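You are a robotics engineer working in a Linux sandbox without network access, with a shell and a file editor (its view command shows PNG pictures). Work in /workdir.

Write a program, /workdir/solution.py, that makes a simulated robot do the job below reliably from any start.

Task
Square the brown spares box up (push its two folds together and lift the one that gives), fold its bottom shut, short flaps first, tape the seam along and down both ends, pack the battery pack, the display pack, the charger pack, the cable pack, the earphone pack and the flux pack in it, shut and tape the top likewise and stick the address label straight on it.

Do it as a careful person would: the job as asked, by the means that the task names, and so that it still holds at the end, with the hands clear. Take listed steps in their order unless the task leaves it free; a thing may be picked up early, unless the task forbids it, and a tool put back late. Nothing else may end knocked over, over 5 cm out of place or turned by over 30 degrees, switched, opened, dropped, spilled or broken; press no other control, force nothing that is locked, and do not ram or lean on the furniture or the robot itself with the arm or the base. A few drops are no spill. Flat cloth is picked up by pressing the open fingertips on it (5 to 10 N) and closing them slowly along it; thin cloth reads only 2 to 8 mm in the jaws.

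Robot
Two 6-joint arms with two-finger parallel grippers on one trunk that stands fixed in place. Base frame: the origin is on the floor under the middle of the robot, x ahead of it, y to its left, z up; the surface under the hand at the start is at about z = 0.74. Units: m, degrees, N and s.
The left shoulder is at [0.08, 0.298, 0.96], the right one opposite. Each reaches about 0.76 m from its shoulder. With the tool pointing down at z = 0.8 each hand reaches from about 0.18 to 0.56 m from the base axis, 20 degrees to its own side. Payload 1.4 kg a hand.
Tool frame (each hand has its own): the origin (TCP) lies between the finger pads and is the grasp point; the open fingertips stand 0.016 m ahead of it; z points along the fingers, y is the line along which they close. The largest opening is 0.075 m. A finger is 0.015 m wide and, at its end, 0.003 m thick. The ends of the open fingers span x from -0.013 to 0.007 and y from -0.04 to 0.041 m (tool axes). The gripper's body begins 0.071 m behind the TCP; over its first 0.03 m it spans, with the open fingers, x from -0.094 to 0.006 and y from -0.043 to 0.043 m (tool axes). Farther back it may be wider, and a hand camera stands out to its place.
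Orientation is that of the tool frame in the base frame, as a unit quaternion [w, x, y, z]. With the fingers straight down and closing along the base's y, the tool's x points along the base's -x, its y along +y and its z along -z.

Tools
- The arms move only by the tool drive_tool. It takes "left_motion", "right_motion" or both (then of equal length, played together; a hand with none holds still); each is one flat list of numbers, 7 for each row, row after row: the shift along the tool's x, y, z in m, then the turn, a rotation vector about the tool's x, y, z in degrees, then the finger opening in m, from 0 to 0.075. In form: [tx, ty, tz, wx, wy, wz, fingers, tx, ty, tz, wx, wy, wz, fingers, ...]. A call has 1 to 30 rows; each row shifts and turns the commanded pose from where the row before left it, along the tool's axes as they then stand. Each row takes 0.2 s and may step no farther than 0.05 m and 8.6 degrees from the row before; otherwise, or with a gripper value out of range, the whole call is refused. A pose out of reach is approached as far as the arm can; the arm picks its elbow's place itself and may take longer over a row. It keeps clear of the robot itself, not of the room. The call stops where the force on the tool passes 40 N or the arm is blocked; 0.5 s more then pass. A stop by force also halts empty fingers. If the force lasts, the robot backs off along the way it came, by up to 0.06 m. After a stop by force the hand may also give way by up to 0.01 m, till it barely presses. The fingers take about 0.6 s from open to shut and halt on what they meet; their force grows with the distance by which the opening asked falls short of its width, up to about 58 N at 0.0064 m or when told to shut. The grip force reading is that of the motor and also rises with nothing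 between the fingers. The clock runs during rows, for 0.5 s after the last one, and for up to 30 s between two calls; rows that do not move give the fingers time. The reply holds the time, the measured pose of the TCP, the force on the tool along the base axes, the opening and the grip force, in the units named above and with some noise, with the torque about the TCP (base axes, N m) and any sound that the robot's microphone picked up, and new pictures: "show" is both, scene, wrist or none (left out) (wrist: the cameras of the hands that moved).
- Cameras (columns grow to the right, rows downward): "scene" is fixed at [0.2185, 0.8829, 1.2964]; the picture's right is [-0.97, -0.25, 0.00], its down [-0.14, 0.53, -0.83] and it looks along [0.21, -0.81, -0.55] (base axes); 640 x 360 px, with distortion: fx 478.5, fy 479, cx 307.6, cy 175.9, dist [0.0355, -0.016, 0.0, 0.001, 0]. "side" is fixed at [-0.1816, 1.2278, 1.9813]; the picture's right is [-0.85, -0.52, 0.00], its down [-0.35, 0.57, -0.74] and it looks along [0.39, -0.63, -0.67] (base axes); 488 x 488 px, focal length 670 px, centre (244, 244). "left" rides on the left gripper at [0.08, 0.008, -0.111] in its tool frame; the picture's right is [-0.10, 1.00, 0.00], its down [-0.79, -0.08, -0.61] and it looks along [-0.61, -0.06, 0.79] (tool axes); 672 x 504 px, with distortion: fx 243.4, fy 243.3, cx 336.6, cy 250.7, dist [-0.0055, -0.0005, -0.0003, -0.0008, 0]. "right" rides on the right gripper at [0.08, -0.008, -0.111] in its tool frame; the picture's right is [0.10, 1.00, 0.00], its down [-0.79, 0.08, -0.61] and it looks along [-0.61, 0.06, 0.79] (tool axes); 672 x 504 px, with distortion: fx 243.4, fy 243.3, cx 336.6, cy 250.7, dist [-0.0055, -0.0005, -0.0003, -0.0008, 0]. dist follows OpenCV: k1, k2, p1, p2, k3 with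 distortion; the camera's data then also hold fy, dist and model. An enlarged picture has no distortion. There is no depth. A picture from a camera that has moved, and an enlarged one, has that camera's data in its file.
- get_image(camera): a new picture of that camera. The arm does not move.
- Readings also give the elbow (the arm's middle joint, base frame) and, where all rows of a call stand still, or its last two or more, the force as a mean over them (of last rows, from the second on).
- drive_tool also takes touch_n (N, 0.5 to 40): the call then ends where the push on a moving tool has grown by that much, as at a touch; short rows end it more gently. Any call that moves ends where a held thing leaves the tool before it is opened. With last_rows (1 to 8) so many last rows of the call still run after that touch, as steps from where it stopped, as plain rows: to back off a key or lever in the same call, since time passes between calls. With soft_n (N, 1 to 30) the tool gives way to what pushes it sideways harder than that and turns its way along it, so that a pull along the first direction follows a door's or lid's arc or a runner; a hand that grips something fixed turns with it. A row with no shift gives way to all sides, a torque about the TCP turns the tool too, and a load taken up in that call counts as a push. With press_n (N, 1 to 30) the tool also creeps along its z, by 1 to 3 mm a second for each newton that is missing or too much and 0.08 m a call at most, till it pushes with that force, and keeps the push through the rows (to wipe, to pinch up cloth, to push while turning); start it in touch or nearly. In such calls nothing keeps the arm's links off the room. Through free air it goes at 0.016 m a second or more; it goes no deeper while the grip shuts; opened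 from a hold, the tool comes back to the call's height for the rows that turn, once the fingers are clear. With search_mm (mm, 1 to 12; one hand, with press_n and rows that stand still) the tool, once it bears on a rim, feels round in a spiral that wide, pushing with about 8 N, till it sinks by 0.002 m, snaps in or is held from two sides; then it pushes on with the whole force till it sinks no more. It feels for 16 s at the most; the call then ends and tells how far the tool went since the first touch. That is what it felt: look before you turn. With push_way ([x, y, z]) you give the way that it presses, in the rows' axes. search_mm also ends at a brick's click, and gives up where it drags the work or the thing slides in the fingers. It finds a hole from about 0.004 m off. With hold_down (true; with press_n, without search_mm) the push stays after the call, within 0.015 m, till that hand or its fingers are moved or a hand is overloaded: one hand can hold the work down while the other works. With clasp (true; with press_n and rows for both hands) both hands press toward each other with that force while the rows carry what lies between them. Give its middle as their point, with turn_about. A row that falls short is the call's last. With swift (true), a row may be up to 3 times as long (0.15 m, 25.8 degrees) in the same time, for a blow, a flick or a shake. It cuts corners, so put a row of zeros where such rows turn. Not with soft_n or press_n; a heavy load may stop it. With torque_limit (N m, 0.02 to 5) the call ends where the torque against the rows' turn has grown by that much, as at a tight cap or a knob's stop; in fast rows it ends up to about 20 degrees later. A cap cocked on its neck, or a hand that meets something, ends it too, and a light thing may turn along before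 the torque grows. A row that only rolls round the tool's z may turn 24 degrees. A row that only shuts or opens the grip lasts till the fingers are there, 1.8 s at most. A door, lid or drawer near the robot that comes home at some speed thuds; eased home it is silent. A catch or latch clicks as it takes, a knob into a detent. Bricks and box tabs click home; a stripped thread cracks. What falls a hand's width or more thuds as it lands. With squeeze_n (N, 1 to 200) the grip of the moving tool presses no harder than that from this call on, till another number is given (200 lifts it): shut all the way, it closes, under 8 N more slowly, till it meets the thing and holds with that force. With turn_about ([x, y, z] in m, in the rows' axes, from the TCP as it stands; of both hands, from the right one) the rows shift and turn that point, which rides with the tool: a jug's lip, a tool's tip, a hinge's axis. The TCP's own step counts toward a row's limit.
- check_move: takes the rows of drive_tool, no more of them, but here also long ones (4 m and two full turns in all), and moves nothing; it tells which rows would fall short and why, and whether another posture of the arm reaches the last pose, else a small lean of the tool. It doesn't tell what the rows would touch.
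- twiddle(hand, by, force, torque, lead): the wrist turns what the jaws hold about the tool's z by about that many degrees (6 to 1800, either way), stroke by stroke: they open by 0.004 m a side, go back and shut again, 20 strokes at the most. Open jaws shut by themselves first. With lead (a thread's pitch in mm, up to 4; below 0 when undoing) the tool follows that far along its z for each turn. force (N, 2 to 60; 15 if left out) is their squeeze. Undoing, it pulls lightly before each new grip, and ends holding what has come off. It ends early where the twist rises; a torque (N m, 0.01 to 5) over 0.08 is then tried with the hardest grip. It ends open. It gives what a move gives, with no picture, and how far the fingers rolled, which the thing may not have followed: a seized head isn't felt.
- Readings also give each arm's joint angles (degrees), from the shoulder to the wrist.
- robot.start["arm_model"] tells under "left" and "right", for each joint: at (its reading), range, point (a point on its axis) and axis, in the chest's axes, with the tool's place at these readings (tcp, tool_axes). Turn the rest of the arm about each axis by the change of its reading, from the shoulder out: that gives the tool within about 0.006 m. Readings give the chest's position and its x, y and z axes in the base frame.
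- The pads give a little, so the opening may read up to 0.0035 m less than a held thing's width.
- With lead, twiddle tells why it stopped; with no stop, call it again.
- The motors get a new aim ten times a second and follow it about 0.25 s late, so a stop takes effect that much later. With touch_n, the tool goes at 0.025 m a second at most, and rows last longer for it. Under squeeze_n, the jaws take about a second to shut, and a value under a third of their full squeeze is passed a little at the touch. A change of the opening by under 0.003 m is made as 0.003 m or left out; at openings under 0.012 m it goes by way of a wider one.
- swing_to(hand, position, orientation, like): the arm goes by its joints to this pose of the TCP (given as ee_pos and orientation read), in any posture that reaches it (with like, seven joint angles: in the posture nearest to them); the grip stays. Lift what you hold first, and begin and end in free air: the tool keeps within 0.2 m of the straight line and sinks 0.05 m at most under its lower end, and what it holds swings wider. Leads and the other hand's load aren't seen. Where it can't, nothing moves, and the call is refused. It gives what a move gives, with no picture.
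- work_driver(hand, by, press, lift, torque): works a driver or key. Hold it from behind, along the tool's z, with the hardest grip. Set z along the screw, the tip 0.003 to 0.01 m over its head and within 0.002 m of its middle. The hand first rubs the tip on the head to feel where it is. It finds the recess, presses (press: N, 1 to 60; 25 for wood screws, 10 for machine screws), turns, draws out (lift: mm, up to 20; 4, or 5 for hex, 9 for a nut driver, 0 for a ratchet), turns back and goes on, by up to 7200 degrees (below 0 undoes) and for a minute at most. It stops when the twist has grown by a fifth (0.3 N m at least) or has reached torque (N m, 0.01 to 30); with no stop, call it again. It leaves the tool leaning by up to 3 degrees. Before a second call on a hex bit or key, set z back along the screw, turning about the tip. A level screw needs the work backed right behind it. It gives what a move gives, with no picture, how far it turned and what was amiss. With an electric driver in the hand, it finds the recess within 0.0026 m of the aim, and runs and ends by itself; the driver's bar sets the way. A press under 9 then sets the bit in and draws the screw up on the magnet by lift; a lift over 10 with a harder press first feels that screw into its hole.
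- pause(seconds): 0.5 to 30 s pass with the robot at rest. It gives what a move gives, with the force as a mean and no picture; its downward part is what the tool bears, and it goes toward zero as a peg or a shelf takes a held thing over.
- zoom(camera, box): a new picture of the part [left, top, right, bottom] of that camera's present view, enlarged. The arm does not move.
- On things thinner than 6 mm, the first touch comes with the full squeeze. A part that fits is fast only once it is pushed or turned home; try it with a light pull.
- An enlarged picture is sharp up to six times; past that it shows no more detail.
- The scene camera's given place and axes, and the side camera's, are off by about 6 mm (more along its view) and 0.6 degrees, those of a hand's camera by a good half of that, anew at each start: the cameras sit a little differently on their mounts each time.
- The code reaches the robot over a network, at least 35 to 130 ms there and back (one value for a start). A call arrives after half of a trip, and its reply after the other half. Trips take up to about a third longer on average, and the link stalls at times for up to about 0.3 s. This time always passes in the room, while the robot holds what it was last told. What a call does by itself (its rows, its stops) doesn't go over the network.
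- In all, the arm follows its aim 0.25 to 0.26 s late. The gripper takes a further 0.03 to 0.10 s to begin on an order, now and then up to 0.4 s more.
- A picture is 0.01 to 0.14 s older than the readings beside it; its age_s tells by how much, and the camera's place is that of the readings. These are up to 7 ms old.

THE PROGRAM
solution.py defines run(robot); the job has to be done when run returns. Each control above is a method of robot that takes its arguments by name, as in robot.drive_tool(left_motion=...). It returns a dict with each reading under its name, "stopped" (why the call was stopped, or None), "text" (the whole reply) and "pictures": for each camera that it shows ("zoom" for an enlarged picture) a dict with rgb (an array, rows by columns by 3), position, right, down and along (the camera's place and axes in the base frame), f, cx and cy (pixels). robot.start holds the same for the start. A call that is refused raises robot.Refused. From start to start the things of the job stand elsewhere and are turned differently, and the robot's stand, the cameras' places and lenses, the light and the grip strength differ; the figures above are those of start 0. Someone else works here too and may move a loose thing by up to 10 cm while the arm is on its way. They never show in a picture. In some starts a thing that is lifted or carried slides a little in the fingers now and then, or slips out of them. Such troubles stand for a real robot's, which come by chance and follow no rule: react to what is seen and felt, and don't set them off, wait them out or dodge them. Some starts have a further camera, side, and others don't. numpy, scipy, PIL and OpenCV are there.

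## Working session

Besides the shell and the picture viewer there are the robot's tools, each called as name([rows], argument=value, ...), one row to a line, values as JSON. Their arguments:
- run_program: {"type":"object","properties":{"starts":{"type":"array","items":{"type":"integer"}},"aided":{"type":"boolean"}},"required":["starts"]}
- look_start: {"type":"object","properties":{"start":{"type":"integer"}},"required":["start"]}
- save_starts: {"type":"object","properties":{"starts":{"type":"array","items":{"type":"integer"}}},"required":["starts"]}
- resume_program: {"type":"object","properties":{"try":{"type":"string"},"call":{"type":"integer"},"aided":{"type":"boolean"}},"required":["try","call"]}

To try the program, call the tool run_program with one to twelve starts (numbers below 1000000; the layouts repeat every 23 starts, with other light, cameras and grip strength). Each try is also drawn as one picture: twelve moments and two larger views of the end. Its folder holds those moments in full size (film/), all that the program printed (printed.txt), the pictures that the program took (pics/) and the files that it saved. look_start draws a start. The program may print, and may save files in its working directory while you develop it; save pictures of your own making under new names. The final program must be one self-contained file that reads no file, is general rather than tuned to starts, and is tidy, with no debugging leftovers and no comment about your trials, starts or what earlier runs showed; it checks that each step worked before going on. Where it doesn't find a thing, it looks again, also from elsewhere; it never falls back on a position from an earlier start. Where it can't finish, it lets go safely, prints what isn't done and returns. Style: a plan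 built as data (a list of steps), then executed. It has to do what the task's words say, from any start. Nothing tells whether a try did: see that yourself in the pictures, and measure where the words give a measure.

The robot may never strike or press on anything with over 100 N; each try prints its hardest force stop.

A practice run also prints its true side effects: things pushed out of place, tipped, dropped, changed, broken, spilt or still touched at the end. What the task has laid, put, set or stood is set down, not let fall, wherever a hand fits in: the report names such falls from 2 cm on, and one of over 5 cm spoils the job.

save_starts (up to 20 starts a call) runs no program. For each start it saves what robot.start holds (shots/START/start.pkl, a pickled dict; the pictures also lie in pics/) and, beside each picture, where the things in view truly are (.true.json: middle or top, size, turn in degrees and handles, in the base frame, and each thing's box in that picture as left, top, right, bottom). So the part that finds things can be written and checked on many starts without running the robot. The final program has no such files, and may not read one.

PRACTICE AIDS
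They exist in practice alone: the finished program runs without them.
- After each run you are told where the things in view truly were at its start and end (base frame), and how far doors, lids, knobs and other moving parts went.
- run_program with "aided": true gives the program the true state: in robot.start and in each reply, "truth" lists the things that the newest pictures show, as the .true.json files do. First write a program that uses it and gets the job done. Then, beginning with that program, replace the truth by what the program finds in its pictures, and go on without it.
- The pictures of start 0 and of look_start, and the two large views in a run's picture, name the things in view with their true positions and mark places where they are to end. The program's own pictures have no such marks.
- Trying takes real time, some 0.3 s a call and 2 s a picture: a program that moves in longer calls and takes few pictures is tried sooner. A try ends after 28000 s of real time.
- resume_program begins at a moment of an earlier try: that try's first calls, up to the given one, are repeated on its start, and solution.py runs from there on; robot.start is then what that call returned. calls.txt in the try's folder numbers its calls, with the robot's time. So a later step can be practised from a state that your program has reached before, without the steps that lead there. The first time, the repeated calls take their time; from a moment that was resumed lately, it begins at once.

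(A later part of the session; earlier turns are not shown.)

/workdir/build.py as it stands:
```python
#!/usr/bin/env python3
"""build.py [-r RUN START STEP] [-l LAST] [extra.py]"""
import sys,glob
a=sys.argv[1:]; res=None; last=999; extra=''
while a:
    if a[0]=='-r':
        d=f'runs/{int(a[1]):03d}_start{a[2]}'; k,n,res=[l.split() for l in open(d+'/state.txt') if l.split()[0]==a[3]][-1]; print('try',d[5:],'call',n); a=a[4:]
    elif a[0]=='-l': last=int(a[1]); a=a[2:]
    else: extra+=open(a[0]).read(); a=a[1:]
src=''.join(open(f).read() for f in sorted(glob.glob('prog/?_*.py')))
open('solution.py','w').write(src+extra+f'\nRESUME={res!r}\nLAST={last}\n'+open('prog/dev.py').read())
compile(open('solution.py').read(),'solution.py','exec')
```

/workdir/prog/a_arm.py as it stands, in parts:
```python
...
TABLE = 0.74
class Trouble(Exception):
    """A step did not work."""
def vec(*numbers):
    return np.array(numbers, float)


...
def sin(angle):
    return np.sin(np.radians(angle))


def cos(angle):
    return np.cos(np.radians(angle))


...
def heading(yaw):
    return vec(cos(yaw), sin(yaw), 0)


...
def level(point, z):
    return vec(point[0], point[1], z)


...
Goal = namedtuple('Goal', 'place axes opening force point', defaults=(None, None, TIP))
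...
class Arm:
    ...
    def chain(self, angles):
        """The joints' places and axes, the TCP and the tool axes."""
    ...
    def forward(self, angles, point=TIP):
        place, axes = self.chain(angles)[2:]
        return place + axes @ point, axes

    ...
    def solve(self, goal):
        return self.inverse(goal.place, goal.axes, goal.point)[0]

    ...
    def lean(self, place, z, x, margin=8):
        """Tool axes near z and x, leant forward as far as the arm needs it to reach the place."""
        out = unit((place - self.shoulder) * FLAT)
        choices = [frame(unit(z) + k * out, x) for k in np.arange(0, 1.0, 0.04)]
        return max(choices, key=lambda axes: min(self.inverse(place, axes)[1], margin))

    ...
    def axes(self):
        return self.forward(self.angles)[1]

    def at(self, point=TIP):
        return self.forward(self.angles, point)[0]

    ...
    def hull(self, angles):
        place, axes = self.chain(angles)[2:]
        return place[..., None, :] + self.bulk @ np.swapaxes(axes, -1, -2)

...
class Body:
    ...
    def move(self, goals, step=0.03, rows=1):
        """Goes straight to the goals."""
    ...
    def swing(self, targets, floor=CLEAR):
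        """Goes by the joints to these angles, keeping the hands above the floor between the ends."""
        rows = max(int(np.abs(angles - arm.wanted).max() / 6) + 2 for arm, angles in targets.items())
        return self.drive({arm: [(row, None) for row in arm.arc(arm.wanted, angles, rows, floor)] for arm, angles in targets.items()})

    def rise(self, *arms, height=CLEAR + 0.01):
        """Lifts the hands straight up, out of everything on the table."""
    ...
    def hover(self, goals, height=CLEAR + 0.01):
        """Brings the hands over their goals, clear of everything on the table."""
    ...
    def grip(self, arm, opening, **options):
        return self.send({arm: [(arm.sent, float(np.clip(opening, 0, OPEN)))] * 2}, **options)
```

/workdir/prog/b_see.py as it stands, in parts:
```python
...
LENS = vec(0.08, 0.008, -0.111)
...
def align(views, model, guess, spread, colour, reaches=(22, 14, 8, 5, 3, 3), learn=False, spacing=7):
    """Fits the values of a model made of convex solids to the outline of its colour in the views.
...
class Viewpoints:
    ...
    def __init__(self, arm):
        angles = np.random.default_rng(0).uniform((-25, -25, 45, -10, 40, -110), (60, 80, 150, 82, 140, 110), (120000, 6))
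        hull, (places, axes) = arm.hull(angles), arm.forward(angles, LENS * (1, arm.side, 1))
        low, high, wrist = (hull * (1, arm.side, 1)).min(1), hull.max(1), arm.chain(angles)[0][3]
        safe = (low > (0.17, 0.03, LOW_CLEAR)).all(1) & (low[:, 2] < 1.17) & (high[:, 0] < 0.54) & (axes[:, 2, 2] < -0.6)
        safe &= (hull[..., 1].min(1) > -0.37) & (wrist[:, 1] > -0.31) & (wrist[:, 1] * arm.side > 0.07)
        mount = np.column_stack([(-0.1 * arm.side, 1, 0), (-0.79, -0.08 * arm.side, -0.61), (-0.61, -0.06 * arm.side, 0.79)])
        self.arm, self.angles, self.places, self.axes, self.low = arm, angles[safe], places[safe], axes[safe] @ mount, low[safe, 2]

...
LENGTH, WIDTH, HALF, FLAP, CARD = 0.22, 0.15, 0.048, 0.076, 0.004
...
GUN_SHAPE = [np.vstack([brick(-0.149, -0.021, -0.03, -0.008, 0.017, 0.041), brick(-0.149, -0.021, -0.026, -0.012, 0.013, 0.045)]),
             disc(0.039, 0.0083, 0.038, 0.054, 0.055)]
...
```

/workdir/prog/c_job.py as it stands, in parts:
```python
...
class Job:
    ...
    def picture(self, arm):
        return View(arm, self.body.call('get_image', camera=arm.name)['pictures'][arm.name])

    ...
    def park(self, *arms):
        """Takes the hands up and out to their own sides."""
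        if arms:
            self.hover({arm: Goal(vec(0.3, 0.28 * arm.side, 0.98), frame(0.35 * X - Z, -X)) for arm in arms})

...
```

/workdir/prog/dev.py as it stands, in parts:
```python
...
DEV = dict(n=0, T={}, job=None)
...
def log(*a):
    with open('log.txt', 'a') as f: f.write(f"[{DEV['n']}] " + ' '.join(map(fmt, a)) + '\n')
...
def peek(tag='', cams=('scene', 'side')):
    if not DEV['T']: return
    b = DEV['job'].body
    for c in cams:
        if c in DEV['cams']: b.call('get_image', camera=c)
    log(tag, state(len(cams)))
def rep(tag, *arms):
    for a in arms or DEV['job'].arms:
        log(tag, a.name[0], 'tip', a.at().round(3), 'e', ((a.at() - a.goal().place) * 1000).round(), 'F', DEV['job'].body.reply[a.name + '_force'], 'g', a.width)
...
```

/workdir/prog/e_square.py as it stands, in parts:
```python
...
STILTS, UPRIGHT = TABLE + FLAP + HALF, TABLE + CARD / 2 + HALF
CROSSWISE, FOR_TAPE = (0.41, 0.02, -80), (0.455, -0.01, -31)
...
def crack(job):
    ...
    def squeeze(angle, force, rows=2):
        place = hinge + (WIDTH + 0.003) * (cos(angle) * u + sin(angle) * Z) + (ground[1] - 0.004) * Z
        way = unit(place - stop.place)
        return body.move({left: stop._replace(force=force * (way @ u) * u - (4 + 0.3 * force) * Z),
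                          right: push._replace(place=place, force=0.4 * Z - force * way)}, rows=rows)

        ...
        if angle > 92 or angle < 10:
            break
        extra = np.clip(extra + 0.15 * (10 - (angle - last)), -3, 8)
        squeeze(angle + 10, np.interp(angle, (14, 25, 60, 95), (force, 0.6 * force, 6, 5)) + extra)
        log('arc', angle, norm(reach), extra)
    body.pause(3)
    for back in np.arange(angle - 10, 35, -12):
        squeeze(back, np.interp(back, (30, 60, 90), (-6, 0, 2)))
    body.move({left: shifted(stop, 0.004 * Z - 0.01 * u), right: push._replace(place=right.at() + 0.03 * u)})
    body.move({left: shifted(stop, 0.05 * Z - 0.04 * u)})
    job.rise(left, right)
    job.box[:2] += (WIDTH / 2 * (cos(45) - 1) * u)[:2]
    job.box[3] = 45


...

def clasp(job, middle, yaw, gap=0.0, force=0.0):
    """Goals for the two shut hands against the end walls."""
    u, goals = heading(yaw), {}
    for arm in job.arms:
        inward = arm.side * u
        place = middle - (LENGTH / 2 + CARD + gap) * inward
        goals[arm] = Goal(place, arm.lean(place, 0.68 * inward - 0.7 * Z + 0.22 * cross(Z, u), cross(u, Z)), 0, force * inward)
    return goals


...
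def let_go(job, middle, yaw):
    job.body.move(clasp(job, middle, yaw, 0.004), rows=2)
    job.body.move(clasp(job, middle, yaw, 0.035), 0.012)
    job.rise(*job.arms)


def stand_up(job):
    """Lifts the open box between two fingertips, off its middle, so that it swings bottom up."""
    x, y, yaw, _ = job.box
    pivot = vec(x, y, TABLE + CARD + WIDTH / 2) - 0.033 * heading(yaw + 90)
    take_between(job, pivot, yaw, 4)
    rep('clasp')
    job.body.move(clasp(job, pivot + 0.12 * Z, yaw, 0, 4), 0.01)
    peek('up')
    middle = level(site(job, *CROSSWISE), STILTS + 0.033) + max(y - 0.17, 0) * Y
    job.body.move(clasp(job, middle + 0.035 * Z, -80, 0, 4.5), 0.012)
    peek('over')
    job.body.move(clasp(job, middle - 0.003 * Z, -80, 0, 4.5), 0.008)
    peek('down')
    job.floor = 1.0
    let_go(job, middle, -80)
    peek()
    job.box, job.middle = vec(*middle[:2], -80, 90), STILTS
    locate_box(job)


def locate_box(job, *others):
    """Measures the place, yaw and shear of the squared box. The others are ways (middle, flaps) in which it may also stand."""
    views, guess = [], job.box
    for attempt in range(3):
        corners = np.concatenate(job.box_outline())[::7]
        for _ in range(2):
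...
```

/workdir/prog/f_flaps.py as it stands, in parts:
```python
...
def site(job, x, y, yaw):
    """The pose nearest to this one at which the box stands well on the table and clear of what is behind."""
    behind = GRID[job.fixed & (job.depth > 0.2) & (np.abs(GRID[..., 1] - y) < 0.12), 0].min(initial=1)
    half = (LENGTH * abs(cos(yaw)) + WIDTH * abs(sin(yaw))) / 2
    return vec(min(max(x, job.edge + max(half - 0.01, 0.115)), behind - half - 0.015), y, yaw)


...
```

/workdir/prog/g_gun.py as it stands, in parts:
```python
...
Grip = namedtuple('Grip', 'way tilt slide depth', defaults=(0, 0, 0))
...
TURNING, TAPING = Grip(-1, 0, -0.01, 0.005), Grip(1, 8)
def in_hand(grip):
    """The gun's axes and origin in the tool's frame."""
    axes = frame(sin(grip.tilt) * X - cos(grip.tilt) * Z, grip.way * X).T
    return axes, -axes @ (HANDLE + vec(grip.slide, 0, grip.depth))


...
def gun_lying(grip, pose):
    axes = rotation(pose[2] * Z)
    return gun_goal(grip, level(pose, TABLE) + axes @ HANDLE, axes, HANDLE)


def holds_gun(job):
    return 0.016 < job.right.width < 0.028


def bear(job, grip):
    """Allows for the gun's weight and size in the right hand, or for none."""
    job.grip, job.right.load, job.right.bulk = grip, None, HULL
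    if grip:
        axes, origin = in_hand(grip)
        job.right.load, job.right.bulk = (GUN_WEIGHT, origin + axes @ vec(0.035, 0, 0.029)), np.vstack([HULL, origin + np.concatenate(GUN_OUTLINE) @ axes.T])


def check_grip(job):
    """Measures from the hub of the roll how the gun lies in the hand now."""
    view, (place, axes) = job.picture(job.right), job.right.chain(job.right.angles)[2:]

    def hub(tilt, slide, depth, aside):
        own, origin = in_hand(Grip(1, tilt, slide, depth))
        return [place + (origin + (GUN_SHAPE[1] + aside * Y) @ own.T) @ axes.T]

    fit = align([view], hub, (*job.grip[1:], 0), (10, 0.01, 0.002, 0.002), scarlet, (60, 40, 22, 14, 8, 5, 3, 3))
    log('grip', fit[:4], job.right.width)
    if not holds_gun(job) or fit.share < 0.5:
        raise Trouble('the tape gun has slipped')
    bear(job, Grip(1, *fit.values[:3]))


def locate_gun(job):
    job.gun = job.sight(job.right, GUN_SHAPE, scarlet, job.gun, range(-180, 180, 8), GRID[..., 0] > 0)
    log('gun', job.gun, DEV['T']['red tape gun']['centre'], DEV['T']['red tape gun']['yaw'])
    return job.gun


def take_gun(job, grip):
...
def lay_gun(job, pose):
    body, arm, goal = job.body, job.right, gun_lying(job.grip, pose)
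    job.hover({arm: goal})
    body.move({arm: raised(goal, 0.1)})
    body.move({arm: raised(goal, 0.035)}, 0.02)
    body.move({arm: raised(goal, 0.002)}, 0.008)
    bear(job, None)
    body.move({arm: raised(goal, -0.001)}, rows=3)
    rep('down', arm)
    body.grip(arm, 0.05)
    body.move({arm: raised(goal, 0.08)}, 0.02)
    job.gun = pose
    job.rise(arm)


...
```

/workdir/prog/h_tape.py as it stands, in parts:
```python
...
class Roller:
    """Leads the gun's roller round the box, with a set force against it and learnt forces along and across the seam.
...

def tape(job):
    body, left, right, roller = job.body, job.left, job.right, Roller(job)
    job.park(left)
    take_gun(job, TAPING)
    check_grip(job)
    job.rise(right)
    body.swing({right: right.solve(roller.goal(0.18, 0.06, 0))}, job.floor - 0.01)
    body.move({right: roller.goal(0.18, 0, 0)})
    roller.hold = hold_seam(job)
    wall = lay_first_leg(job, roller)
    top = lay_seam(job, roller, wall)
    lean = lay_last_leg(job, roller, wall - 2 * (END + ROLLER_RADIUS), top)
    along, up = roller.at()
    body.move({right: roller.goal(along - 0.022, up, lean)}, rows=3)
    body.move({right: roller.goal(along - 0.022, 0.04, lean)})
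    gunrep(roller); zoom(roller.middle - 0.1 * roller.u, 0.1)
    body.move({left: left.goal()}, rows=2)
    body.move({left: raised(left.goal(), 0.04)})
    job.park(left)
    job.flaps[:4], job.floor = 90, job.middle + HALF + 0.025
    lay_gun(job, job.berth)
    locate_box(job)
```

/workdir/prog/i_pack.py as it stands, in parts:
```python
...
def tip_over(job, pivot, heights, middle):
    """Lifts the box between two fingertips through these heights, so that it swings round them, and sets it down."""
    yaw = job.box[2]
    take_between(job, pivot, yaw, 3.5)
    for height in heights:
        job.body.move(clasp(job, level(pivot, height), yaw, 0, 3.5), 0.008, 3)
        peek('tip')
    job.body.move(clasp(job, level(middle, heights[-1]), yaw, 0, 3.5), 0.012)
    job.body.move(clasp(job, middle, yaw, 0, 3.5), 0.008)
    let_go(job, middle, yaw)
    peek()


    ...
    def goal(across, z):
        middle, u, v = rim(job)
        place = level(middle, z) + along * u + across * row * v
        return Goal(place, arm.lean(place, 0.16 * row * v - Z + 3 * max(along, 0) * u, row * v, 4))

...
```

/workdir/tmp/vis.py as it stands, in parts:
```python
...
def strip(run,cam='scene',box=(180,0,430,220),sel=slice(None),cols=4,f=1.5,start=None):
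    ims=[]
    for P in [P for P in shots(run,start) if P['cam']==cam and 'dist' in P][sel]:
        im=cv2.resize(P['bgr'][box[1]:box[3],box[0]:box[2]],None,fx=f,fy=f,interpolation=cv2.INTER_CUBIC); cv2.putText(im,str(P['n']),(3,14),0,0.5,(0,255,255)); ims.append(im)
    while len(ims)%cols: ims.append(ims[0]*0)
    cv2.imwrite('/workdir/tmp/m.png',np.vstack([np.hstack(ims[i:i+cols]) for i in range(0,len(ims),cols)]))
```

View /workdir/tmp/m.png

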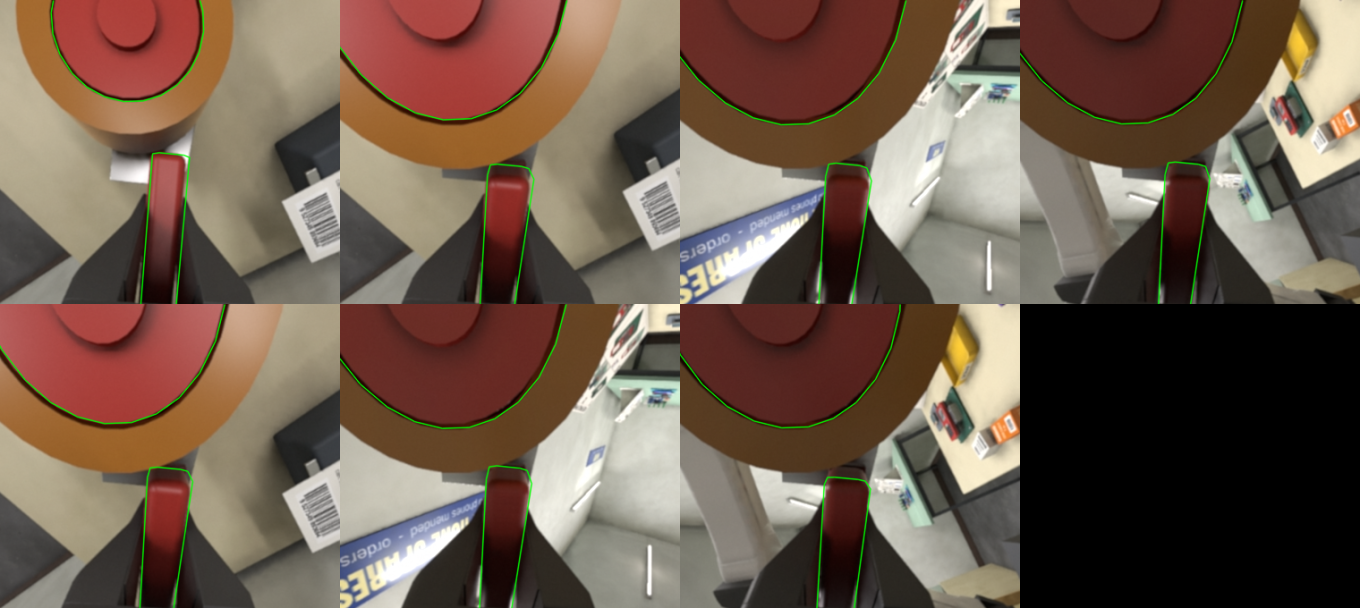

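```bash
cd /workdir; cat > tmp/ed.py <<'E'
def ed(f,a,b,n=1):
    p='/workdir/prog/'+f; s=open(p).read(); assert s.count(a)>=1,(f,a[:60]); assert n==0 or s.count(a)==n,(f,a[:60],s.count(a)); open(p,'w').write(s.replace(a,b))
def func(f,name,text):
    import re
    p='/workdir/prog/'+f; s=open(p).read(); m=re.search(r'^def '+name+r'\(.*?(?=^\n\n\S|\Z)',s,re.S|re.M); assert m,name
    open(p,'w').write(s[:m.start()]+text.strip('\n')+'\n'+s[m.end():])
E
python3 - <<'E'
exec(open('/workdir/tmp/ed.py').read())
ed('b_see.py',"arm.forward(angles, LENS * (1, arm.side, 1))\n        low, high, wrist = (hull * (1, arm.side, 1)).min(1), hull.max(1), arm.chain(angles)[0][3]",
 "arm.forward(angles, LENS * (1, arm.side, 1))\n        low, high, (elbow, wrist) = (hull * (1, arm.side, 1)).min(1), hull.max(1), arm.chain(angles)[0][2:4]")
ed('b_see.py',"(wrist[:, 1] > -0.31) & (wrist","(elbow[:, 1] > -0.35) & (wrist[:, 1] > -0.31) & (wrist")
ed('e_square.py',"right: push._replace(place=place, force=0.4 * Z - force * way)}, rows=rows)",
 "right: Goal(place, right.lean(place, 0.08 * v - Z, -v, 2), 0, 0.4 * Z - force * way)}, rows=rows)")
ed('e_square.py',"right: push._replace(place=right.at() + 0.03 * u)})","right: right.goal()._replace(place=right.at() + 0.03 * u)})")
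ed('e_square.py','''def clasp(job, middle, yaw, gap=0.0, force=0.0):
    """Goals for the two shut hands against the end walls."""''','''def clasp(job, middle, yaw, gap=0.0, force=0.0, skew=0 * Z):
    """Goals for the two shut hands against the end walls, the right one by the skew off the left one."""''')
ed('e_square.py',"place = middle - (LENGTH / 2 + CARD + gap) * inward","place = middle - (LENGTH / 2 + CARD + gap) * inward - arm.side * skew / 2")
func('e_square.py','take_between','''
def take_between(job, middle, yaw, force, skew=0 * Z):
    job.hover(clasp(job, middle, yaw, 0.035))
    job.body.move(clasp(job, middle, yaw, 0.014, 0, skew))
    job.body.move(clasp(job, middle, yaw, 0, 0, skew), 0.005)
    job.body.move(clasp(job, middle, yaw, 0, force, skew), rows=3)
''')
func('e_square.py','stand_up','''
def stand_up(job):
    """Lifts the open box between two fingertips, off its middle, so that it swings bottom up.

    The fingertips are set a little askew, so that their push works against the box's folding flat again.
    """
    x, y, yaw, _ = job.box
    v, skew = heading(yaw + 90), 0.012
    pivot = vec(x, y, TABLE + CARD + WIDTH / 2) - 0.033 * v
    take_between(job, pivot, yaw, 7, skew * Z)
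    rep('clasp'); peek()
    for ahead, up, swung in ((0.015, 0.04, 17), (0.025, 0.08, 45), (0.03, 0.125, 90)):
        job.body.move(clasp(job, pivot + ahead * v + up * Z, yaw, 0, 7, skew * (cos(swung) * Z + sin(swung) * v)), 0.01)
        rep(up); peek('up')
    middle, skew = level(site(job, *CROSSWISE), STILTS + 0.033) + max(y - 0.17, 0) * Y, skew * heading(10)
    job.body.move(clasp(job, middle + 0.035 * Z, -80, 0, 6, skew), 0.012)
    peek('over')
    job.body.move(clasp(job, middle - 0.003 * Z, -80, 0, 5, skew), 0.008)
    peek('down')
    job.floor = 1.0
    let_go(job, middle, -80)
    peek()
    job.box, job.middle = vec(*middle[:2], -80, 90), STILTS
    locate_box(job)
''')
ed('i_pack.py',"3.5)","5.5)",2); ed('i_pack.py',"3.5), 0.008, 3)","5.5), 0.008, 3)") if False else None
E
grep -n "5\.5\|3\.5" prog/i_pack.py
```

```text
11:    take_between(job, pivot, yaw, 3.5)
13:        job.body.move(clasp(job, level(pivot, height), yaw, 0, 3.5), 0.008, 3)
15:    job.body.move(clasp(job, level(middle, heights[-1]), yaw, 0, 3.5), 0.012)
16:    job.body.move(clasp(job, middle, yaw, 0, 3.5), 0.008)Traceback (most recent call last):
  File "<stdin>", line 44, in <module>
  File "<string>", line 2, in ed
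AssertionError: ('i_pack.py', '3.5)', 4)
```

```bash
cd /workdir; python3 - <<'E'
exec(open('/workdir/tmp/ed.py').read())
ed('i_pack.py',"3.5)","5.5)",4)
func('g_gun.py','check_grip','''
def check_grip(job):
    """Measures from the hub of the roll how the gun lies in the hand now. False if it has slid too far for taping."""
    view, (place, axes) = job.picture(job.right), job.right.chain(job.right.angles)[2:]

    def hub(tilt, slide, depth, aside):
        own, origin = in_hand(Grip(1, tilt, slide, depth))
        return [place + (origin + (GUN_SHAPE[1] + aside * Y) @ own.T) @ axes.T]

    for slip in (0, 1, 2, -1):
        guess = vec(*job.grip[1:], 0) + slip * vec(13, 0, 0.007, 0)
        fit = align([view], hub, guess, (10, 0.01, 0.002, 0.002), scarlet, (60, 40, 22, 14, 8, 5, 3, 3))
        log('grip', fit.values, fit.share, fit.count, job.right.width)
        if holds_gun(job) and fit.share > 0.5:
            bear(job, Grip(1, *fit.values[:3]))
            return abs(job.grip.tilt - TAPING.tilt) < 9 and abs(job.grip.slide) < 0.012
    return False
''')
ed('g_gun.py',"body, arm, goal = job.body, job.right, gun_lying(job.grip, pose)\n    job.hover","body, arm, goal = job.body, job.right, gun_lying(TAPING if job.grip.way > 0 else TURNING, pose)\n    job.hover")
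ed('h_tape.py','''def tape(job):
    body, left, right, roller = job.body, job.left, job.right, Roller(job)
    job.park(left)
    take_gun(job, TAPING)
    check_grip(job)
    job.rise(right)
    body.swing({right: right.solve(roller.goal(0.18, 0.06, 0))}, job.floor - 0.01)
    body.move({right: roller.goal(0.18, 0, 0)})
    roller.hold''','''def ready_gun(job, roller):
    """Brings the gun before the first end wall. If it slides in the fingers on the way, it is taken anew."""
    body, right = job.body, job.right
    for _ in range(4):
        take_gun(job, TAPING)
        if (check_grip(job) and job.rise(right) and holds_gun(job)
                and body.swing({right: right.solve(roller.goal(0.18, 0.06, 0))}, job.floor - 0.01)
                and body.move({right: roller.goal(0.18, 0, 0)}) and check_grip(job)):
            return
        lay_gun(job, job.berth)
    raise Trouble('the tape gun does not stay firm in the hand')


def tape(job):
    body, left, right, roller = job.body, job.left, job.right, Roller(job)
    job.park(left)
    ready_gun(job, roller)
    roller.hold''')
ed('g_gun.py',"    log('gun', job.gun, DEV['T']['red tape gun']['centre'], DEV['T']['red tape gun']['yaw'])","    log('gun', job.gun, DEV['T'] and (DEV['T']['red tape gun']['centre'], DEV['T']['red tape gun']['yaw'], DEV['T']['red tape gun']['tilt']))")
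E
cat > st.sh <<'E'
#!/bin/bash
# st.sh [run] : where each start of a run ended
r=$(printf %03d ${1:-$((10#$(ls runs | tail -1 | cut -c1-3)))})
for d in runs/${r}_*; do echo "${d#runs/} | $(grep '====' $d/log.txt | tail -1 | cut -c1-70) | $(grep 'TROUBLE\|Error' $d/log.txt | head -2 | cut -c1-80 | tr '\n' ' ') | R$(grep -c REACH $d/log.txt) leant$(grep -c 'leant' $d/log.txt) stop$(grep -c 'stopped' $d/log.txt) thud$(grep -c thud $d/log.txt)"; done
E
chmod +x st.sh; ./build.py
```

```text
(no output)
```

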